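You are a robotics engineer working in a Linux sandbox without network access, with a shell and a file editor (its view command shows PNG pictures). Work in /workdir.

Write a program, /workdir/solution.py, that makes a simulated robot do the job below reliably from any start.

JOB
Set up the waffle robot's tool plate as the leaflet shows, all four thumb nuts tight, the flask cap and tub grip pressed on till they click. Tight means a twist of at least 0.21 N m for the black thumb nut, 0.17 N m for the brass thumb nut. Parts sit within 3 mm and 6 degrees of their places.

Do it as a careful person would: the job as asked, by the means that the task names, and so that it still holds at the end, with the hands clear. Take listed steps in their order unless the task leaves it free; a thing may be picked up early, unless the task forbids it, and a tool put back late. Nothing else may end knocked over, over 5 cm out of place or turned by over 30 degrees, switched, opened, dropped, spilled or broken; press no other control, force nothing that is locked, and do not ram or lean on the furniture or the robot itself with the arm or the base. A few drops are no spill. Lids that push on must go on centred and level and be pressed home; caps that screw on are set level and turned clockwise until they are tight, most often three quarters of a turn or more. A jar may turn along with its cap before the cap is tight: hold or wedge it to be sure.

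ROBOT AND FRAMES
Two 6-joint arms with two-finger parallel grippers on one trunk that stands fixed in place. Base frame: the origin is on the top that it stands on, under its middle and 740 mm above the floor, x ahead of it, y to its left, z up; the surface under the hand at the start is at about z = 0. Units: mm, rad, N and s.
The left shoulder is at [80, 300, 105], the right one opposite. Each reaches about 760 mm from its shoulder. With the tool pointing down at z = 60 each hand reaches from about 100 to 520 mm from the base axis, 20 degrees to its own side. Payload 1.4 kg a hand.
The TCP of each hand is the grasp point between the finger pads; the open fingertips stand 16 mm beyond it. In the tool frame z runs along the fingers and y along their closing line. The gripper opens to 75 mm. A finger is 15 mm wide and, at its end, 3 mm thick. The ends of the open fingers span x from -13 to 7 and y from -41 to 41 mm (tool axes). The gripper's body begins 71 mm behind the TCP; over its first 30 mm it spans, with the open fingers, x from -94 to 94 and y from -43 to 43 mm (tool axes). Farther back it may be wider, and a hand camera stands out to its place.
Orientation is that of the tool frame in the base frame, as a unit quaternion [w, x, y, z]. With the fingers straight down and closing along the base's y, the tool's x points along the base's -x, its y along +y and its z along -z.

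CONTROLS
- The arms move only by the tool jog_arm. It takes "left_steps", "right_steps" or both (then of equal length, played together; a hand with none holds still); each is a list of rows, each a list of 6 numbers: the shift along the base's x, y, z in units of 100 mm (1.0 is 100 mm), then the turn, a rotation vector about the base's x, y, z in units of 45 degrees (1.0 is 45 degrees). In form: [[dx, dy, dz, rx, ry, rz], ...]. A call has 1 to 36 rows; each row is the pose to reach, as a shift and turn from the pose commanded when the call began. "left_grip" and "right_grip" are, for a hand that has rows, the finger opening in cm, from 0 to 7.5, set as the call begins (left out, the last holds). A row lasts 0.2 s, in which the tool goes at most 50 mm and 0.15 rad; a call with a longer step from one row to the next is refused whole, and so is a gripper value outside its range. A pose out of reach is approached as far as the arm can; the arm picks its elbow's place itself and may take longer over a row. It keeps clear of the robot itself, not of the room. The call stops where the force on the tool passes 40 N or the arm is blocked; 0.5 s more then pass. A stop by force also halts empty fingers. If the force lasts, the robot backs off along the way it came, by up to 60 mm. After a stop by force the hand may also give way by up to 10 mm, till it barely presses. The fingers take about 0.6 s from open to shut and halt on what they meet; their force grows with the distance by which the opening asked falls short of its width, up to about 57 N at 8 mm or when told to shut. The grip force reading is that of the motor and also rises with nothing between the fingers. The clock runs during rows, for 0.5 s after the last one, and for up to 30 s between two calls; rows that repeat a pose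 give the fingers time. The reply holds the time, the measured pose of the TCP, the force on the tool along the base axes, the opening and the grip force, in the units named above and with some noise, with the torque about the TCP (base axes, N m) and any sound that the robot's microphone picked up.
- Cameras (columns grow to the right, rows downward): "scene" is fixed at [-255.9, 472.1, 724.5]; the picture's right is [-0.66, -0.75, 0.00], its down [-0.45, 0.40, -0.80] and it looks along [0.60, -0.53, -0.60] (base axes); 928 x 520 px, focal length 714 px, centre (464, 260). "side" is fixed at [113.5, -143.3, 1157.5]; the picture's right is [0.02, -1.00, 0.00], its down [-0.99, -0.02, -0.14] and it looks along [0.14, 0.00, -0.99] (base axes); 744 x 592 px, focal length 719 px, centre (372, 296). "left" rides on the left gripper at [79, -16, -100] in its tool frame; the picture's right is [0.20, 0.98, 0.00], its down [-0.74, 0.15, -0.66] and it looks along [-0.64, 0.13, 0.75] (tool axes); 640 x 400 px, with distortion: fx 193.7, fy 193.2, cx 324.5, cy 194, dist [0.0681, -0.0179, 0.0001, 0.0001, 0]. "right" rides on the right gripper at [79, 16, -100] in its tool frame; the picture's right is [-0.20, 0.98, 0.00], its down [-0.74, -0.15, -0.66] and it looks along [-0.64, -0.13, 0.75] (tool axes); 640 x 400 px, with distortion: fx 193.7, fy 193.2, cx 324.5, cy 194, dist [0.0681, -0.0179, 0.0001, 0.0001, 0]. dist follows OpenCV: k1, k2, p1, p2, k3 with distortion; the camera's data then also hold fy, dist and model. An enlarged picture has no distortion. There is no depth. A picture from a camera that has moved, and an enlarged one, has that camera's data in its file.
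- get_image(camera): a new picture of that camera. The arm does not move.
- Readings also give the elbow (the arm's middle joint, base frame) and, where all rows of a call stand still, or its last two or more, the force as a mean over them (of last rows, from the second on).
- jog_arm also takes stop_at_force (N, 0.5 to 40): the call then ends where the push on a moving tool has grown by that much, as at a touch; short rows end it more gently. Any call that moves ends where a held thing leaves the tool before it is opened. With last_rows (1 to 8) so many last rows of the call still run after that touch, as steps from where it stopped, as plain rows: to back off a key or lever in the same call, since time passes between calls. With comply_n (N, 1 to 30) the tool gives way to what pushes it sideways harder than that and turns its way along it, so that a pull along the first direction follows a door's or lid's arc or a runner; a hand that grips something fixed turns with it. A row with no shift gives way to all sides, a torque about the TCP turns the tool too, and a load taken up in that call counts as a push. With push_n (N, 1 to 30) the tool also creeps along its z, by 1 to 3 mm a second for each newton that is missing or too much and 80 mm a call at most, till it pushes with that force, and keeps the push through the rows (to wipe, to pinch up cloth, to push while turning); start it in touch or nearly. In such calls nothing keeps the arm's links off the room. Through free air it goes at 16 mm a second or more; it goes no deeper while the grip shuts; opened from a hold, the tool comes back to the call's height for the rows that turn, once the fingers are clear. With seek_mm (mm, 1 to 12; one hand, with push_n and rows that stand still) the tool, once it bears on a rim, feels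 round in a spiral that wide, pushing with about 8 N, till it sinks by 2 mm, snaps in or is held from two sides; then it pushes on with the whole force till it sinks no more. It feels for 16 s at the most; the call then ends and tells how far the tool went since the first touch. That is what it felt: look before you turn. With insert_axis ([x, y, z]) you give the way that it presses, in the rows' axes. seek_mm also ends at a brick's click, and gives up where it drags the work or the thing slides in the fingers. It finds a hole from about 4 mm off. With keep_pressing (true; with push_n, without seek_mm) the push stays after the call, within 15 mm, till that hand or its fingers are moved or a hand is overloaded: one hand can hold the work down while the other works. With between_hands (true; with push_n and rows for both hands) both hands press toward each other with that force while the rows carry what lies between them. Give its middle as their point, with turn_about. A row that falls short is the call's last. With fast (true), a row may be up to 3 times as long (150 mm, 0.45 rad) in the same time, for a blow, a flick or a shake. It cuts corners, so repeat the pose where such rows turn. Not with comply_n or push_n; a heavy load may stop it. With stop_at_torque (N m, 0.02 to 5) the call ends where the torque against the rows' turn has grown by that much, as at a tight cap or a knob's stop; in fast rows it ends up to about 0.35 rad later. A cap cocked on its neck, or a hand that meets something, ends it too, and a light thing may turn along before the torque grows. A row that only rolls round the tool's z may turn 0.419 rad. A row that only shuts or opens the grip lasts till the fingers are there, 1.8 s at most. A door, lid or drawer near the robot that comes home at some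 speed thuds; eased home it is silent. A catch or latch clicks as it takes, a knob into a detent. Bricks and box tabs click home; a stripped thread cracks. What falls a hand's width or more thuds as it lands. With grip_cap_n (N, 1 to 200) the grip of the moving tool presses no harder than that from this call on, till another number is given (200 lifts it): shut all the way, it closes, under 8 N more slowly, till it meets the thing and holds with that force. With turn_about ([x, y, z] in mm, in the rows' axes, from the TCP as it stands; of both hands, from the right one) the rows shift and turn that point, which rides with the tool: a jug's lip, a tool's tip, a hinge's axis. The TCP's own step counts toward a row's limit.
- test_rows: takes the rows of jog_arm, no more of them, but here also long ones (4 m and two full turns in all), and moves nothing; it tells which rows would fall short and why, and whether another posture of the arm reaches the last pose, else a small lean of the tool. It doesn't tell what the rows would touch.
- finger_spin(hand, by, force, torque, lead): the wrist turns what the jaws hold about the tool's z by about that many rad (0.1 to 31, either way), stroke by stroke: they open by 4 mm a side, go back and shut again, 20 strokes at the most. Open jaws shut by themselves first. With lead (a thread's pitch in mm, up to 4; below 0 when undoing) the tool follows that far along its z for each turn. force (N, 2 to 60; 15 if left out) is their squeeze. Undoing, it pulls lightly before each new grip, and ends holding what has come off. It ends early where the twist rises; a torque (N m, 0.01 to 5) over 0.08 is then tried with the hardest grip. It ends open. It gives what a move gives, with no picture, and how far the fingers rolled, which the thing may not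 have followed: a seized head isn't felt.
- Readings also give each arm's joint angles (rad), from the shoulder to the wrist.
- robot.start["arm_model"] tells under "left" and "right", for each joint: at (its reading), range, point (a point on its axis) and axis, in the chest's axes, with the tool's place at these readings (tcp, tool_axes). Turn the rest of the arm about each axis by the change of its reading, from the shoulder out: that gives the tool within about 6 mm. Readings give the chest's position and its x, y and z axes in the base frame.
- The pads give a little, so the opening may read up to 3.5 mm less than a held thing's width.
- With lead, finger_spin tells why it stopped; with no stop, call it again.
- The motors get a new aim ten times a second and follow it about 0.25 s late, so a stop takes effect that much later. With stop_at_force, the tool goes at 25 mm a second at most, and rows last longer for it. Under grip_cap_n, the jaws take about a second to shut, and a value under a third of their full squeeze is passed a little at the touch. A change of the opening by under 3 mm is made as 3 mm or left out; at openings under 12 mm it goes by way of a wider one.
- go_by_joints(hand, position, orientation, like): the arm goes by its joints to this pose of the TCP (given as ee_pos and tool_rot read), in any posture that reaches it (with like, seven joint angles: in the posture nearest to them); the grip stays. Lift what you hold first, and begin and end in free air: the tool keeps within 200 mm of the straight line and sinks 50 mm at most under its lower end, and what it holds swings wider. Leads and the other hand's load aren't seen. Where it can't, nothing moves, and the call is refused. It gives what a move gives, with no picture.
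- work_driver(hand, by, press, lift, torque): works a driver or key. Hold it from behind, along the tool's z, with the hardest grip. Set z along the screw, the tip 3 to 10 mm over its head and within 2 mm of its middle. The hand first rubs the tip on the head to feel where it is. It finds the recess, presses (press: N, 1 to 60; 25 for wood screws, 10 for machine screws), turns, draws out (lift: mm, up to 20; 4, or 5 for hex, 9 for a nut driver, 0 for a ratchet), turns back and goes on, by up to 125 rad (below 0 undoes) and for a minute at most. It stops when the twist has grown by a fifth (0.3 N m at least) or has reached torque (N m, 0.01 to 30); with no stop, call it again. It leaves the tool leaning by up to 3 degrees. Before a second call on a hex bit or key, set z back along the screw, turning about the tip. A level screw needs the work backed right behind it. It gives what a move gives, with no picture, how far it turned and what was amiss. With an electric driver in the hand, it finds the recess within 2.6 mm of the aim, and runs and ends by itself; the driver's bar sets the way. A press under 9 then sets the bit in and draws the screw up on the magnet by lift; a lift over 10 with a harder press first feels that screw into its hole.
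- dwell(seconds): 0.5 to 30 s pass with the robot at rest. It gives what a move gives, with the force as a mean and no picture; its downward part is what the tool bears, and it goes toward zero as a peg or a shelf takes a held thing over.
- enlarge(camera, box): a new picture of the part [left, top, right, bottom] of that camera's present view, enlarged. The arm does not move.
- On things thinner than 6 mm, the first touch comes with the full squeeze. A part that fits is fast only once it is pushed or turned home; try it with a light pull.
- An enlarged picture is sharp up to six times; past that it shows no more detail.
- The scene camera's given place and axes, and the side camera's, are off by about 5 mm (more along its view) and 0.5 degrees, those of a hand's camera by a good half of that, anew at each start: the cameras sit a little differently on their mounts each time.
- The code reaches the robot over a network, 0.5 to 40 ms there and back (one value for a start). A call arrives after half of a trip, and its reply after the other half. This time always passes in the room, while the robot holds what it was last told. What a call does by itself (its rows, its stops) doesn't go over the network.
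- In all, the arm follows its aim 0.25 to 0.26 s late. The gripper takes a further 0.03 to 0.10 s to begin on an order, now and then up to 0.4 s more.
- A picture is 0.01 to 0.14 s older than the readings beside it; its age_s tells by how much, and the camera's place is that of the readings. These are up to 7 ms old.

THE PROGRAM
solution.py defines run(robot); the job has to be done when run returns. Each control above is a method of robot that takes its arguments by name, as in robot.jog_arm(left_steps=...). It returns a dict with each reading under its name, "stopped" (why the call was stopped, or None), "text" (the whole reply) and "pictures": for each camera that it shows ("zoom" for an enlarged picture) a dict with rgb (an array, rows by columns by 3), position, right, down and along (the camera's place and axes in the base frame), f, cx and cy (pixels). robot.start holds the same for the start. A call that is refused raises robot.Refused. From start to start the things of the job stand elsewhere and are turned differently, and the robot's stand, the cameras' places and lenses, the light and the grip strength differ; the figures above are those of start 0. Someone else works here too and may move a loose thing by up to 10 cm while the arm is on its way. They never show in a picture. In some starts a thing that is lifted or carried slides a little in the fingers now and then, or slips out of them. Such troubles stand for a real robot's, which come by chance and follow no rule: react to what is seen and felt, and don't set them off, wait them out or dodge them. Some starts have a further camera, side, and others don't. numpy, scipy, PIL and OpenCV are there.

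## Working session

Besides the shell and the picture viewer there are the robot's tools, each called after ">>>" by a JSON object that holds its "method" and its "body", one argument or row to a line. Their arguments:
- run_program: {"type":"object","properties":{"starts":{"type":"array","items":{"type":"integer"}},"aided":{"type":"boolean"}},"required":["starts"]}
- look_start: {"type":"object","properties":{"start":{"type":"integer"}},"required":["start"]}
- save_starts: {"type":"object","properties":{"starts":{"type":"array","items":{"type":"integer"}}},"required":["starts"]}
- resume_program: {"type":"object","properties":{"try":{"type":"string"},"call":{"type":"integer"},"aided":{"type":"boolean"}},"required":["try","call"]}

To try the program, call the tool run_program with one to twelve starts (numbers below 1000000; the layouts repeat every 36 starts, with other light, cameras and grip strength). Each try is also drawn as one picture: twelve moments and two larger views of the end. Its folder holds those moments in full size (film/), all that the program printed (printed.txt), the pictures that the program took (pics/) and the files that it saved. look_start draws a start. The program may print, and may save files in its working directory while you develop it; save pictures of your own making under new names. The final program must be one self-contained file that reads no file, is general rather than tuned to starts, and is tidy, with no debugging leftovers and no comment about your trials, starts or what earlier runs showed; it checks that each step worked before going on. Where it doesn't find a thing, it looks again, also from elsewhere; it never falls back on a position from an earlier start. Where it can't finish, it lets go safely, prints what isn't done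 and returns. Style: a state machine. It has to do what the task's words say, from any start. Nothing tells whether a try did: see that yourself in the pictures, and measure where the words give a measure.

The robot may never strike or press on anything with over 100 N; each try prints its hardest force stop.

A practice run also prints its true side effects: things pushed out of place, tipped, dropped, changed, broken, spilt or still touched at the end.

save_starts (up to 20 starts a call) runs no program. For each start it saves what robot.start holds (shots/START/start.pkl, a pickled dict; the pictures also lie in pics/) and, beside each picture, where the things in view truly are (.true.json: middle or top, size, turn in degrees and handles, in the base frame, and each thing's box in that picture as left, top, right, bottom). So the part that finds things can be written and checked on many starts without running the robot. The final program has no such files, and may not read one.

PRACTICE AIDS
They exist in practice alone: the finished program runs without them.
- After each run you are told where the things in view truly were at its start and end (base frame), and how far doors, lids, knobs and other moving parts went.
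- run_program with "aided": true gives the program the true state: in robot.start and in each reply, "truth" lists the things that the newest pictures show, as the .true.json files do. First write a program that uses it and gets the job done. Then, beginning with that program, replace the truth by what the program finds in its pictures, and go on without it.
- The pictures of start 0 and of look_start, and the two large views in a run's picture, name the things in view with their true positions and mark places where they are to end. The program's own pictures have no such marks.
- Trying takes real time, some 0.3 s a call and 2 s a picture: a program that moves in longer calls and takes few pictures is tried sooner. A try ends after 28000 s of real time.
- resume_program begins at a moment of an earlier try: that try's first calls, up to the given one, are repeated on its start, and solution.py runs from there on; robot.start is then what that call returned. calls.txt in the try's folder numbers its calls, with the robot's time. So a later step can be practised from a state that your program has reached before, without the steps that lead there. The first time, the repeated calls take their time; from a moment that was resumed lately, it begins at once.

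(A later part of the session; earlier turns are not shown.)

```bash
cd /workdir && cat src/j_job.py
```

```text
from i_rig import *

# --------------------------------------------------------------------------------------- job

# Postures (of the right arm, in degrees) from which the hand's camera looks down on the table.
LOOKOUTS = ((25, 0, -10, -6, 20, -90), (15, 10, -20, -6, -20, 90), (-30, 0, -10, -6, -20, 90),
            (5, -14, 0, -6, 0, 0))
MORE_LOOKOUTS = ((55, 10, -20, -6, 0, 0), (-20, 15, -25, -6, 0, 0), (-65, 0, -10, -6, 0, 0),
                 (-60, 0, -10, -6, -20, 90), (50, 0, -10, -6, -20, 90), (50, 0, -10, -6, 20, -90),
                 (-60, 0, -10, -6, 20, -90), (20, 20, -30, -6, 0, 0), (-20, 10, -20, -6, -20, 90))
# A part goes into a tight pocket heel first, is drawn along its floor to the wall and then let down.
HEEL_FIRST = ((3, 6, 9), (3, -2, 9), (-4.5, -1.5, 9), (-4, -1.5, 0), (-3, -2.5, -1))
MOST_TRIES, MOST_MISHAPS, MOST_PROBES = 12, 10, 16
TABLE_POINTS = AREA[20:-10:10, 35:-35:10].reshape(-1, 3) + 10 * Z


def corners_of(shape, pose, margin):
    points = apply(pose, np.vstack(shape.solids))
    return (points[:, None] + margin * np.r_[np.eye(3), -np.eye(3)]).reshape(-1, 3)


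class Job:
    """The state machine. Each state is a method that returns the next one."""

    def __init__(self, robot):
        self.rig = Rig(robot)
        self.world = self.rig.world
        self.done, self.audited = {}, False
        self.grasps = {kind: Grasps(kind) for kind in KINDS.values() if kind.pinches}
        self.body = self.hand = self.move = self.stroke = self.view = None
        self.refuges = []  # the tool's poses in which the held part can be left if things go wrong
        self.tries = self.settings = self.probes = self.strokes = 0  # all within the present step
        self.surveys = self.mishaps = self.reseats = 0
        self.hover, self.drags = 0.0, []
        self.places = PLACES  # all but those where a guess has come to nothing

    def run(self):
        state = self.survey
        while state:
            try:
                state = state()
            except Slipped:
                state = self.lose_load
            except (Blocked, self.rig.robot.Refused):
                self.mishaps += 1
                state = self.back_off if self.mishaps < MOST_MISHAPS + 4 else self.abandon

    # -- what the states share

    @property
    def steps(self):
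        return [step for step in STEPS if step not in self.done]

    @property
    def step(self):
        return self.steps[0]

    @property
    def base(self):
        return self.world.named(self.step.base)[0]

    def goal(self, step=None):
        step = step or self.step
        return self.world.named(step.base)[0].local @ shift(*step.seat)

    def target(self):
        """Where the present move is to leave the part."""
        return self.goal() @ self.move.target if self.move.final else self.move.target

    def grasp_pose(self, height=0.0):
        """The tool's pose in the grasp, shifted so that from this height it meets a leaning part squarely."""
        pose, move = self.body.local, self.move
        lean = self.body.kind.upright(pose)[:2] * min(height, 25)
        return shift(*lean) @ skewed(pose @ move.grasp, pose @ move.centre, move.skew)

    def placing_pose(self, height):
        """The tool's pose with the part so high over its target."""
        return shift(z=height) @ self.target() @ inv(self.body.local)

    def heeling_pose(self, ahead, height, degrees):
        """The tool's pose with the part's toe raised, and its heel so far ahead of and over its place."""
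        raising = about(-self.step.heel * Y, np.r_[0, 0, 0, degrees * DEG * X])
        return self.target() @ shift(0, ahead, height) @ raising @ inv(self.body.local)

    def can_place(self):
        """Whether the part can still be set down, as it now sits between the fingers."""
        tool, terrain = self.placing_pose(0), terrain_of(self.world)
        return (self.world.solve(self.hand, tool)[1] > 0
                and terrain.gap(terrain.bare, tool, np.r_[BODY_POINTS, fingers_at(self.move.width + 3)]) > -1)

    def height(self):
        return (self.world.pose(self.body) - self.target())[2, 3]

    def placed(self, height=0.0):
        """Whether the part is in its place, or at most so high over it. A click outweighs the sight."""
        body = self.body
        if body.clicked:
            return self.near_seat(body, self.step)
        return body.kind.sits(body.local, self.goal(), height + np.clip(0.25 * (self.settings - 1), 0, 1))

    def near_seat(self, body, step):
        if body.local is None or self.world.named(step.base)[0].local is None:
            return False
        return body.kind.mismatch(body.local, self.goal(step))[0] < 10

    def plan(self, planner, *terms):
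        """Finds a move for the part whose two ends the robot says it can reach."""
        world, body = self.world, self.body
        for _ in range(30):
            self.move = planner(world, body, self.grasps[body.kind], *terms)
            if not self.move:
                break
            self.hand, body.local = self.move.hand, body.local @ self.move.twin
            ends = self.grasp_pose(), self.target() @ self.move.grasp
            barred = [(self.hand, pose) for pose in ends if not self.rig.reaches(self.hand, pose)]
            if not barred:
                return True
            world.shunned += barred
        return False

    def on_nut(self):
        """The tool's poses in a stroke on the nut."""
        return shift(*self.goal()[:2, 3], self.body.local[2, 3]) @ self.stroke

    def turn_back(self):
        """Lets go of the nut, returns to the stroke's start and sees how far down it is."""
        poses, tool = self.on_nut(), self.world.tool(self.hand)
        nearest = norm(rotvec(inv(tool) @ poses)).argmin()
        self.rig.trace(self.hand, poses[nearest::-1], 8, 0.38, opening=self.body.kind.core[0] + 12, fast=True)
        self.world.loosen(self.body, spread(0.05, 0.4, 0.05, 0))
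        self.world.jostle(self.goal()[:3, 3])
        self.inspect()

    def ease_back(self, pose):
        """Turns a tight nut back from a tool pose until what it has dragged along is straight again."""
        for angle in np.array([3, 5, 6.5, 8]) * DEG:
            back = about(self.goal()[:3, 3], np.r_[0, 0, 0, angle * Z])
            self.rig.glide(self.hand, back @ pose, touching=True)
            if self.rig.reply[self.hand + '_moment'][2] < -0.14:
                break

    def view_from(self, camera, points=TABLE_POINTS):
        """A sharp view of as many of the points as a camera sees well."""
        if camera not in SIDES:
            return self.rig.look(camera, points, 1.25 * norm(self.rig.lenses[camera]['position'] - 330 * X))
        local = apply(inv(self.world.tool(camera) @ self.world.mount(camera)), points)
        return self.rig.look(camera, points[(norm(local) < 570) & (local[:, 1] < 0.4 * local[:, 2])], 500)

    def look_round(self, camera, bar):
        """Looks for all missing parts. From the second survey on, they may lie any way."""
        view = self.view_from(camera)
        if view:
            scan(self.world, view, bar)
            for body in self.world.missing():
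                if self.surveys > 1 and not body.kind.fixed and (body.lead is None or body.clue):
                    guess = Hunt(self.world, body).add(view, self.places)
                    if guess and guess.support > body.kind.plain and guess.evidence > body.clue:
                        body.lead, body.clue = guess.pose, guess.evidence

    def hunt_for(self, body):
        """Looks from several sides round the place from which a part has gone."""
        likely = [body.lead]
        if self.steps and body.kind.name == self.step.part and self.base.local is not None:
            likely.append(shift(z=self.step.bearing) @ self.goal())
        hunt = Hunt(self.world, body, likely)
        point = middle = apply(body.lead, body.kind.shape.middle)
        for _ in range(7):
            hand = self.rig.look_out(point, [view.eye for view in hunt.views])
            view = self.view_from(hand, TABLE_POINTS[norm((TABLE_POINTS - point)[:, :2]) < 230])
            if view:
                self.world.observe(view)
                guess = hunt.add(view, PLACES[norm((PLACES - middle)[:, :2]) < 230])
                if guess and guess.certain:
                    hunt.enter(view, guess.pose)
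                    break
                point = apply(guess.pose, body.kind.shape.middle) if guess else middle
        if body.clue and body.local is None:
            self.places = self.places[norm((self.places - middle)[:, :2]) > 60]
        body.lead, body.clue = None, 0.0

    def inspect(self, *more, margin=14):
        """Takes a close picture of the part. Tells how well it shows, or 0 if it is not there."""
        body = self.body
        points = [corners_of(body.kind.shape, pose, margin) for pose in (self.world.pose(body), *more)]
        self.view = self.rig.look(self.hand, np.vstack(points))
        support = self.world.observe(self.view).get(body, 0.0) if self.view else 0.0
        body.sure |= support >= body.kind.support
        return support * (support >= body.kind.support)

    def let_go(self):
        """Opens the fingers a little and lifts them off the part."""
        self.rig.open(self.hand, release_opening(self.move.width))
        self.rig.rise(self.hand, 28, touching=True)

    def lose_sight(self):
        self.world.forget(self.body)
        return self.search

    # -- the states

    def survey(self):
        rig, world = self.rig, self.world
        self.surveys += 1
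        for hand in SIDES:
            rig.park(hand)
        for camera in rig.fixed_cameras:
            self.look_round(camera, 1.4)
        for lookouts, bar in ((LOOKOUTS, 1.4), (MORE_LOOKOUTS, 1.3)):
            for hand in SIDES:
                for count, lookout in enumerate(lookouts):
                    if world.missing() or self.surveys == 1 and lookouts is LOOKOUTS and count < 3:
                        rig.swing(hand, posture(hand, lookout))
                        self.look_round(hand, bar)
        return self.choose

    def search(self):
        for body in self.world.missing():
            if body.lead is not None:
                self.hunt_for(body)
        return self.choose

    def choose(self):
        """Plans the next move of the leaflet's first step that is not done, or is done no longer."""
        world = self.world
        for body in world.found():
            if body.misses >= 2 + body.fitted and not body.kind.fixed and not body.pinned:
                world.forget(body)
        if any(body.lead is not None for body in world.missing()):
            return self.search
        for step, body in list(self.done.items()):
            body.fitted = self.near_seat(body, step)
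            body.pinned = body.fitted and any(step.part in other.pins for other in self.done)
            if not body.fitted:
                del self.done[step]
        if not self.steps:
            return self.finish if self.audited else self.audit
        bodies = [body for body in world.named(self.step.part) if body.local is not None and not body.fitted]
        if not bodies or self.base.local is None:
            return self.survey if self.surveys < 4 else self.finish
        self.tries += 1
        if self.tries > MOST_TRIES or self.mishaps >= MOST_MISHAPS:
            return self.finish
        bodies.sort(key=lambda body: norm((body.local - self.goal())[:2, 3]) * (body is not self.body))
        for self.body in [body for body in bodies if self.near_seat(body, self.step)] or bodies:
            if self.step.lead and self.placed(self.step.bearing):
                return self.reach_nut
            if self.placed() and self.body.clicked == self.step.clicks and not self.body.doubted:
                return self.check
            if self.plan(plan_move, self.step, self.goal()):
                return self.approach
        return self.clear_way if self.body.hunted else self.lose_sight()

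    def clear_way(self):
        """Sets aside a loose part that is in the way."""
        body = self.body
        for self.body in in_the_way(self.world, body, self.grasps[body.kind], self.step, self.goal()):
            if self.plan(plan_aside):
                return self.approach
        self.body = body
        return self.shove

    def shove(self):
        """Pushes a part that cannot be gripped where it lies to a better place."""
        rig, body, planned = self.rig, self.body, self.body.local
        for self.hand, poses, way in plan_shoves(self.world, body, self.grasps[body.kind])[:200]:
            if rig.reaches(self.hand, *poses) and rig.reaches(self.hand, poses[0]):
                break
        else:
            self.tries += 2
            return self.lose_sight()
        rig.travel(self.hand, poses[0], 40, tallest(self.world.loose_parts()))
        rig.open(self.hand, FORK)
        self.inspect(margin=40)
        poses = shift(*(body.local - planned)[:2, 3]) @ poses
        rig.descend(self.hand, poses[0], 0)
        rig.trace(self.hand, poses, 5, touching=True)
        rig.trace(self.hand, poses[::-1], touching=True)
        rig.rise(self.hand, 40, touching=True)
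        body.local = shift(*way) @ body.local
        return self.lose_sight()

    def approach(self):
        """Comes down on the part in stages, looking each time whether it still lies as planned."""
        rig, hand, body, planned = self.rig, self.hand, self.body, self.body.local
        floor = tallest(self.world.loose_parts())
        top = apply(body.local, np.vstack(body.kind.shape.solids))[:, 2].max()
        low = np.clip(top + 25 - self.grasp_pose()[2, 3], 30, 60)
        high = max(floor + 32 - self.grasp_pose()[2, 3], low)
        rig.travel(hand, self.grasp_pose(high), high, floor)
        rig.open(hand, self.move.opening)
        self.world.loosen(body, spread(0.3, 0, 0, 0.5))
        supports = []
        for height, margin in ((high, 60), (low, 14), (10, 14))[int(high < low + 25):]:
            if height < high:
                rig.descend(hand, self.grasp_pose(height), height)
            supports.append(self.inspect(margin=margin))
            if not supports[-1]:
                return self.lose_sight()
            if (body.kind.reversible or body.hunted) and height < high:
                body.local = right_way_round(self.world, self.view, body)
            distance, angle = body.kind.mismatch(body.local, planned)
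            if distance > 6 or angle > 6 * DEG:
                return self.choose
        if body.hunted or max(supports) >= body.kind.plain:
            return self.grasp
        rig.rise(hand, 28)
        return self.lose_sight()

    def grasp(self):
        rig, hand, body, move = self.rig, self.hand, self.body, self.move
        rig.settle(hand, shift(z=4) @ self.grasp_pose(4), 0.8)
        rig.glide(hand, self.grasp_pose(), touching=True)
        rig.shut(hand, body.kind.squeeze)
        if not move.width - 4.5 < rig.gap(hand) < move.width + 2 + 30 * norm(move.skew):
            rig.open(hand, move.opening)
            rig.rise(hand, 28, touching=True)
            return self.lose_sight()
        tool = self.world.tool(hand)
        self.refuges = [tool] if move.final else [move.target @ move.grasp, tool]
        pose, centre = body.local, (body.local @ move.centre)[:3]
        closing = (pose @ move.grasp)[:3, 1]
        squeezed = np.r_[tool[:3, 1] * ((tool[:3, 3] - centre) @ tool[:3, 1]), np.cross(closing, tool[:3, 1])]
        doubt = np.r_[0.4, 0.3, 0.3, np.array([0.6, 1, 0.6]) * DEG + norm(move.skew) / 2]
        self.world.take(body, hand, about(centre, squeezed) @ pose, doubt)
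        body.width, self.probes = move.width, 0
        rig.rise(hand, 8)
        self.inspect()
        if move.final or self.can_place() and rig.reaches(hand, self.placing_pose(0)):
            return self.carry
        return self.put_back

    def carry(self):
        travel = self.step.travel if self.move.final else 0
        self.rig.travel(self.hand, self.placing_pose(travel + 5), 8)
        self.world.loosen(self.body, spread(0.15, 0.15, 0.3, 0.3))
        if not self.inspect(self.target()):
            self.world.loosen(self.body, np.r_[4, 0.5, 4, 2 * DEG, 12 * DEG, 2 * DEG])
            if not self.inspect(margin=30):
                return self.put_back
        if not self.can_place():
            return self.put_back
        self.hover = travel + 2
        return self.align if self.move.final else self.set_down

    def set_down(self):
        self.rig.glide(self.hand, self.placing_pose(4))
        self.rig.glide(self.hand, self.placing_pose(-0.5), 2, touching=True)
        return self.release

    def put_back(self):
        """Sets the part down in a safe place, feeling for the touch, as it may hang any way."""
        rig, world, hand, body = self.rig, self.world, self.hand, self.body
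        refuge, self.refuges = self.refuges[0], self.refuges[::-1]
        sunk = world.floor(refuge[:3, 3]) - lowest(body.kind.shape, refuge @ body.local)
        tool = shift(z=max(sunk, 0)) @ refuge
        body.sway = 90 * DEG
        above = 10 + world.floor(tool[:3, 3]) - apply(tool, swung(body))[:, 2].min()
        rig.travel(hand, tool, above)
        for height in np.linspace(above, 0, int(above / 8) + 2)[1:]:
            rig.descend(hand, tool, height, touching=True)
            if (world.tool(hand) - tool)[2, 3] > height + 8:
                body.fell = True
                break
        self.move.final = False
        return self.release

    def align(self):
        """Holds the part just over its seat, by sight, unless something keeps it from getting there."""
        self.probes += 1
        if self.probes > MOST_PROBES or not self.can_place():
            return self.put_back
        for again in range(3):
            self.rig.glide(self.hand, self.placing_pose(self.hover), touching=self.hover < self.step.travel)
            if again and self.height() > self.hover + 4:
                return self.put_back
            self.inspect(self.target())
            error = twist_between(self.world.pose(self.body), self.target())
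            if norm(error[:2]) < 0.8 and norm(error[3:]) < DEG:
                break
        return self.insert

    def insert(self):
        """Lowers the part. If it stands on a rim, the next try goes a little to one side."""
        rig, hand, step = self.rig, self.hand, self.step
        radius, angle = 0.45 * np.sqrt(max(self.probes - 2, 0)), 2.4 * self.probes
        aside = shift(radius * np.cos(angle), radius * np.sin(angle))
        end, seated = step.bearing - 2, step.bearing + (0.9 + 0.1 * self.probes if step.lead else 2)
        rig.clicked = False
        if step.heel:
            poses = [aside @ self.heeling_pose(*each) for each in HEEL_FIRST]
            rig.trace(hand, poses, 1.5, 0.03, touching=True)
        for height in np.r_[np.arange(self.hover - 7, end + 3, -6), end]:
            rig.glide(hand, aside @ self.placing_pose(height), 3, touching=True)
            if step.clicks and rig.clicked:
                break
            if self.height() > (max(height + 2.8, seated) if height > end else seated):
                self.world.jostle(self.goal()[:3, 3])
                self.hover = min(self.height() + 3.5, step.travel + 2)
                return self.align
        self.world.jostle(self.goal()[:3, 3])
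        return self.press if step.clicks else self.release

    def press(self):
        """Pushes harder and harder until the click, making up for how the arm gives way sideways."""
        rig, hand = self.rig, self.hand
        start = aim = self.world.tool(hand)
        for _ in range(6):
            if not rig.clicked:
                drift = twist_between(self.world.tool(hand), start) * (1, 1, 0, 1, 1, 0)
                aim = shift(z=-3) @ nudged(aim, drift)
                rig.glide(hand, aim, 2, touching=True)
        rig.glide(hand, self.placing_pose(self.height()), 3, touching=True)
        if rig.clicked:
            self.body.clicked = True
            return self.release
        self.hover = self.step.travel + 2
        return self.align

    def release(self):
        world, body = self.world, self.body
        if self.move.final:
            self.settings += 1
            height = self.step.bearing if self.step.lead else 0
            world.put(body, shift(z=height) @ self.target(), spread(0.6, 0.9, 0.9, 1), self.base)
        else:
            terrain, level = terrain_of(world), world.settled(body.kind, world.pose(body))
            sunk = -terrain.gap(terrain.bare, level, outline_points(body.kind.shape))
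            body.fell |= sunk > 2
            world.put(body, shift(z=sunk * (sunk > 2)) @ level, spread(1.5, 0.1, 0.1, 2))
        self.let_go()
        body.fell |= self.probes > MOST_PROBES
        if not self.inspect() or body.fell:
            return self.lose_sight()
        return self.check if self.move.final and not self.step.lead else self.choose

    def reach_nut(self):
        rig, body = self.rig, self.body
        self.hand, self.stroke = plan_stroke(self.world, body, self.goal()[:3, 3])
        rig.travel(self.hand, self.on_nut()[0], 25)
        rig.open(self.hand, body.kind.core[0] + 12)
        self.inspect()
        rig.settle(self.hand, self.on_nut()[0], 1.5)
        self.strokes, self.drags = 0, []
        return self.run_down

    def run_down(self):
        """One stroke with a light grip, which ends where the nut begins to bear."""
        rig, hand, body = self.rig, self.hand, self.body
        self.strokes += 1
        if self.strokes > 20 or (body.local - self.goal())[2, 3] < -3:
            rig.rise(hand, 28, touching=True)
            return self.lose_sight()
        drops = np.arange(len(self.stroke)) * self.step.lead / 72
        poses = [shift(z=-drop) @ pose for drop, pose in zip(drops, self.on_nut())]
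        free = rig.trace(hand, poses, 8, 0.38, touching=True, opening=0, grip_cap_n=26, stop_at_torque=0.1,
                         fast=True)
        drag = rig.reply[hand + '_moment'][2]
        if free:
            body.local = shift(z=-drops[-1]) @ body.local
            self.drags.append(drag)
        self.turn_back()
        return self.run_down if free and drag < np.median(self.drags) + 0.1 else self.tighten

    def tighten(self):
        """Turns the nut in small steps with a firm grip until the twist is well over its mark."""
        rig, hand, twists = self.rig, self.hand, [0, 0]
        rig.shut(hand, self.body.kind.squeeze)
        for pose in self.on_nut()[1:15]:
            rig.glide(hand, pose, touching=True)
            twists.append(rig.reply[hand + '_moment'][2] - np.median(self.drags or [0.1]))
            if min(twists[-2:]) > max(1.5 * self.step.twist, 0.28):
                break
        if min(twists[-2:]) < 1.25 * self.step.twist:
            self.turn_back()
            return self.run_down
        if self.base.kind.play:
            self.ease_back(pose)
        rig.open(hand, self.body.kind.core[0] + 12)
        rig.rise(hand, 28)
        self.world.jostle(self.goal()[:3, 3])
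        self.inspect()
        return self.check

    def check(self):
        body = self.body
        if body.kind.name == 'clamp' and self.placed(2) and self.reseats < 3:
            askew = body.local[:3, 2] @ self.goal()[:3, 2] < np.cos(1.8 * DEG)
            if (askew or (body.local - self.goal())[2, 3] > 1) and self.plan(plan_aside):
                return self.reseat
        if not self.placed():
            return self.choose
        twins = body.local @ body.kind.symmetries
        body.local = twins[norm(rotvec(inv(self.goal()) @ twins)).argmin()]
        body.fitted, body.misses = True, 0
        self.tries, self.settings, self.world.shunned = 0, 0, []
        self.done[self.step] = body
        return self.choose

    def reseat(self):
        """A clamp that sits askew or high lies on a skewer that is not home. Both are set in anew."""
        self.reseats += 1
        for step in [step for step in self.done if step.part == 'skewer']:
            skewer = self.done.pop(step)
            skewer.fitted, skewer.doubted = False, True
        return self.approach

    def audit(self):
        """Looks the whole plate over once more."""
        plate = self.world.named('plate')[0].local
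        points = apply(plate, grid(range(-170, 171, 20), range(-100, 101, 20), (0, 110)))
        self.audited = True
        for along in (-100, 0, 100):
            view = self.view_from(self.rig.look_out(apply(plate, (along, 0, 40))), points)
            if view:
                self.world.observe(view)
        return self.choose

    def lose_load(self):
        self.world.forget(self.body)
        self.rig.open(self.hand, OPEN)
        self.rig.rise(self.hand, 30, touching=True)
        return self.search

    def back_off(self):
        """After an unforeseen touch or a refused move, goes up and takes stock."""
        hand = self.rig.moving
        if hand == self.hand:
            self.world.shunned.append((hand, self.rig.goal))
        self.rig.rise(hand, 30, touching=True)
        if self.rig.load(hand):
            return self.put_back
        self.look_round(hand, 1.4)
        return self.choose

    def finish(self):
        for hand in SIDES:
            self.rig.park(hand)
        return self.report

    def abandon(self):
        """When the arms can no longer be led, lowers a load until it touches, lets go and lifts off."""
        for hand in SIDES:
            if self.rig.load(hand):
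                height = (self.world.tool(hand) - self.refuges[0])[2, 3]
                self.rig.jog(hand, -max(height, 0), stop_at_force=12)
                self.rig.jog(hand, 0, **{hand + '_grip': release_opening(self.move.width) / 10})
            self.rig.jog(hand, 50)
        return self.report

    def report(self):
        undone = ', '.join(step.label for step in self.steps)
        print(f'Not done: {undone}.' if undone else 'The plate is set up.')


def run(robot):
    Job(robot).run()
```

```bash
cd /workdir && cat dev/hooks.py; cat dev/build.py; cat tmp/sm.sh
```

```text
"""Development wrapper: logs calls, states and annotated views; supports resuming."""
import sys,os,time,pickle,json,traceback,copy,re
os.environ.setdefault('OMP_NUM_THREADS','1')
sys.path[:0]=['/workdir/src','/workdir/dev']
import j_job
from j_job import *
from data import draw
from PIL import Image
CFG=json.load(open('/workdir/dev/cfg.json'))
T0=time.time();LOG=None;N=[0];V=[0]
def log(*a):
    LOG.write('[%d|%ds] '%(N[0],time.time()-T0)+' '.join(str(x) for x in a)+'\n');LOG.flush()
def f(v,d=1): return '['+' '.join('%.*f'%(d,x) for x in v)+']'
def tw(t): return f(t[:3])+f(t[3:]/DEG)
STD=re.compile(r'^(t|(left|right)_[a-z_ ]+|chest [a-z]+|(left|right) joints allow.*):')
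class Proxy:
    def __init__(s,r): s.r=r;s.start=r.start;s.Refused=r.Refused
    def __getattr__(s,n):
        if n.startswith('__'): raise AttributeError(n)
        def call(**k):
            N[0]+=1
            try: r=getattr(s.r,n)(**k)
            except s.Refused as e: log('!! REFUSED',n,str(e)[:300]);raise
            if n not in('enlarge','get_image'):
                h=k.get('hand') or ('left' if 'left_steps' in k else 'right')
                extra=' | '.join(l for l in r['text'].split('\n') if l and not STD.match(l))
                o={a:(round(b,2) if isinstance(b,float) else b) for a,b in k.items() if not a.endswith('steps') and a!='hand'}
                rows=k.get(h+'_steps')
                if h+'_ee_pos' in r: log('   ',n[:6],h[0],len(rows) if rows else '',f(np.array(rows[-1][:3])*100) if rows else '',o or '','->',f(r[h+'_ee_pos']),'F',f(r[h+'_force'],0),'M',f(r[h+'_moment'],2),'gap',r[h+'_finger_gap'],r[h+'_gripper_force'],(r['stopped'] or '')[:90],extra[:60] if r['stopped'] else extra,'t%d'%r['t'])
                elif 'every row' not in r['text']: log('   ',n,r['text'][:400])
                if r.get('truth'): TRUTH[:]=r['truth']
            return r
        return call
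TRUTH=[]
_obs=World.observe
class PW(pickle.Pickler):
    def persistent_id(s,o):
        if isinstance(o,Kind): return ('kind',o.name)
def observe(w,v):
    if V[0]<CFG.get('worlds',0):
        c,v.cache=v.cache,{}
        with open('w%03d.pkl'%(V[0]+1),'wb') as o: PW(o).dump((w,v))
        v.cache=c
    S=_obs(w,v);V[0]+=1
    log('  view',V[0],v.camera,' '.join('%s %.2f'%(b.kind.name,s) for b,s in S.items()))
    if CFG.get('pics',1):
        im=draw(w,v,1);Image.fromarray(im).save('v%03d.jpg'%V[0],quality=85)
    if CFG.get('keep'): pickle.dump((v.camera,v.rgb,v.given,v.focal,v.centre,v.pose,v.screens and [m for _,m in v.screens],[(b.kind.name,w.pose(b),b.hand) for b in w.found()]),open('v%03d.pkl'%V[0],'wb'))
    J=JOB[0]
    if J.body is not None and J.move is not None and J.body.hand and J.steps: log('      held err',tw(twist_between(J.target(),w.pose(J.body))),'slide',tw(twist_between(inv(J.move.grasp),J.body.local)))
    return S
World.observe=observe
_abs=World._absorb
def absorb(w,v,b,fit,gate):
    r=_abs(w,v,b,fit,gate)
    if not r and fit.support>0.6: log('      gated',b.kind.name,'%.2f %d'%(fit.support,gate))
    return r
World._absorb=absorb
_play=Rig.play
RNG=[None];DROP=[0,0]
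def play(rig,hand,rows,*a,**k):
    if DROP[0] and rig.load(hand) and len(rows)>5:
        DROP[0]=0;DROP[1]+=1;n=len(rows);b=rig.load(hand)
        i=RNG[0].integers(3,min(14,n-2)) if RNG[0].random()<0.5 else RNG[0].integers(3,n-2)
        if CFG.get('drop_at'): i=int(CFG['drop_at']*(n-3))
        _play(rig,hand,rows[:i],True)
        log('!! DROP',b.kind.name,'row %d of %d at'%(i,n),f(rig.world.pose(b)[:3,3],0))
        w=b.width;b.width=0
        _play(rig,hand,rows[i:i+2],True,w+7);_play(rig,hand,[],True,0);b.width=w
        raise Slipped
    try: return _play(rig,hand,rows,*a,**k)
    finally:
        if len(rows): log('      at',f((read_pose(rig.reply,hand)-tool_pose(hand,rows[-1]))[:3,3]))
Rig.play=play
_add=Hunt.add
def add(h,v,places):
    t=time.time();r=_add(h,v,places);log('      hunt',h.kind.name,len(h.poses),'poses ->',None if r is None else f(r.pose[:3,3])+f(rotvec(r.pose)/DEG,0)+' %.2f %d %s'%(r.support,r.evidence,r.certain),'%ds'%(time.time()-t));return r
Hunt.add=add
LEFT=[17];JOB=[None];DROPPED=[]
class P(pickle.Pickler):
    def persistent_id(s,o):
        if isinstance(o,Kind): return ('kind',o.name)
        if isinstance(o,Proxy): return ('robot',)
        if isinstance(o,View): return ('none',)
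        if isinstance(o,Grasps): return ('grasps',o.kind.name)
class U(pickle.Unpickler):
    def persistent_load(s,p):
        if p[0]=='robot': return s.robot
        if p[0]=='none': return None
        k=KINDS.get(p[1],OPEN_FINGERS)
        return k if p[0]=='kind' else Grasps(k)
def save(J,name):
    with open('s%04d_%s.pkl'%(N[0],name),'wb') as o: P(o).dump((J,V[0]))
def wrap(name):
    fn=getattr(Job,name)
    def state(J,*a):
        if not a:
            with open('s%04d_%s.pkl'%(N[0],name),'wb') as o: P(o).dump((J,V[0])) if name in CFG.get('save',['choose','press','lose_load','search','put_back','back_off']) else None
            if not os.path.getsize(o.name): os.remove(o.name)
        m=J.move;info=''
        if name=='approach':
            T=J.grasp_pose();info='%s %s w%d+%d tilt %d skew %s at %s -> %s'%(J.body.kind.name,m.hand,m.width,m.opening-m.width,np.degrees(np.arcsin(-T[2,0])),'%d,%d'%tuple(np.round(m.skew/DEG)) if m.skew.any() else 0,f(J.body.local[:3,3],0),'final' if m.final else f(m.target[:3,3],0))
        if name=='audit': info=' '.join('%s %s %.1f'%(b.kind.name,f((b.local-J.goal(st))[:3,3]),b.kind.mismatch(b.local,J.goal(st))[1]/DEG) for st,b in J.done.items())
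        if name=='finish': info=' '.join('%s %s %.1f'%(b.kind.name,f((b.local-J.goal(st))[:3,3]),b.kind.mismatch(b.local,J.goal(st))[1]/DEG) for st,b in J.done.items() if b.local is not None)
        if name=='choose' and J.steps:
            info='%s try %d missing %s'%(J.step.label,J.tries,[b.kind.name for b in J.world.missing()])
            if J.step.label==CFG.get('stop') or CFG.get('steps') and len(J.steps)<=LEFT[0]-CFG['steps']: log('STOP');return None
        if name in('release','press','insert') and J.body.hand: info=tw(twist_between(J.target(),J.world.pose(J.body)))
        if name in('check','run_down','tighten','reach_nut'): info=f((J.body.local-J.goal())[:3,3])+' %.1f'%(J.body.kind.mismatch(J.body.local,J.goal())[1]/DEG)
        log(name.upper(),info)
        DROP[0]=0
        if name=='carry' and CFG.get('drop'):
            p=CFG['drop'] if not isinstance(CFG['drop'],dict) else CFG['drop'].get(J.body.kind.name,CFG['drop'].get('*',0))
            if J.body not in DROPPED and DROP[1]<CFG.get('most_drops',99):
                DROPPED.append(J.body);DROP[0]=RNG[0].random()<p
        try: r=fn(J,*a)
        except (Slipped,Blocked) as e: log('!!',type(e).__name__);raise
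        return r
    def outer(J,*a):
        return state(J,*a)
    outer.__name__=name
    setattr(Job,name,outer)
src=open('/workdir/src/j_job.py').read()
STATES=re.findall(r'def (\w+)\(self\)',src[src.index('# -- the states'):])
for n in STATES:
    if n not in CFG.get('nolog',[]): wrap(n)
def run(robot):
    global LOG,T0
    LOG=open('log.txt','w');T0=time.time();N[0]=V[0]=0;R=Proxy(robot)
    RNG[0]=np.random.default_rng(int(time.time()*1e3)+os.getpid());DROP[:]=0,0;DROPPED[:]=[]
    try:
        if CFG.get('resume') and robot.start.get('t',0)>0:
            if isinstance(CFG['resume'],list):
                def far(p):
                    u=U(open('/workdir/runs/'+p,'rb'));u.robot=R;r=u.load()[0].rig.reply
                    return sum(norm(np.array(r[h+'_ee_pos'])-robot.start[h+'_ee_pos']) for h in SIDES)+abs(r['t']-robot.start['t'])/20
                CFG['resume']=min(CFG['resume'],key=far);log('resume',CFG['resume'])
            u=U(open('/workdir/runs/'+CFG['resume'],'rb'));u.robot=R;J,V[0]=u.load();JOB[0]=J
            m=re.search(r's(\d+)_(\w+)\.pkl',CFG['resume']);N[0]=int(m[1]);first=getattr(J,CFG.get('state') or m[2])
            if J.move is not None and np.ndim(J.move.skew)==0: J.move.skew=np.array([J.move.skew,0])
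            for o,d in ((J,dict(settings=0,done={},audited=False,view=None,reseats=0,places=PLACES)),(J.world,dict(shunned=[])),(J.rig,dict(clicked=False,goal=np.eye(4),shift_sums={h:0.02*np.eye(6,7) for h in SIDES}))):
                for a,b in d.items(): o.__dict__.setdefault(a,b)
            J.done={next(x for x in STEPS if x.label==s.label):b for s,b in J.done.items()}
            LEFT[0]=len(J.steps)
            if CFG.get('script'): exec(open(CFG['script']).read(),dict(globals(),J=J,R=R));return
            J.survey=first;J.run()
        else:
            J=JOB[0]=Job(R)
            if CFG.get('skip'): STEPS[:]=[s for s in STEPS if not any(k in s.label for k in CFG['skip'])]
            if CFG.get('script'): J.survey();exec(open(CFG['script']).read(),dict(globals(),J=J,R=R))
            else: J.run()
    except Exception: log(traceback.format_exc());print(traceback.format_exc()[-900:])
    import resource;print('real',round(time.time()-T0),'cpu',round(time.process_time()),'MB',resource.getrusage(0).ru_maxrss//1024)
"""Concatenates src/*.py into one self-contained file."""
import glob,re,sys
parts=[]
for fn in sorted(glob.glob('/workdir/src/[a-z]_*.py')):
    s=open(fn).read()
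    s=re.sub(r'^from [a-z]_\w+ import \*\n+','',s)
    parts.append(s.strip('\n'))
out=sys.argv[1] if len(sys.argv)>1 else '/workdir/tmp/built.py'
open(out,'w').write('\n\n\n'.join(parts)+'\n')
print(out,len(open(out).readlines()),'lines')
#!/bin/bash
# short summary of a run
/workdir/tmp/lg.sh $1 ${2:-150} | grep -E "^[0-9]+ (APPROACH|SEARCH|SHOVE|CLEAR|LOSE|BACK|PUT|!!|hunt|SURVEY|AUDIT|FINISH|ABANDON|Traceback)" | sed 's/APPROACH //; s/ skew 0//; s/+14 / /; s/ tilt 0//; s/ -> final//; s/ [0-9]* poses//' | cut -c1-${2:-100}
```

```bash
cd /workdir && echo '{"keep":0}' > dev/cfg.json && cp -r src tmp/src_066
```

```text
(no output)
```

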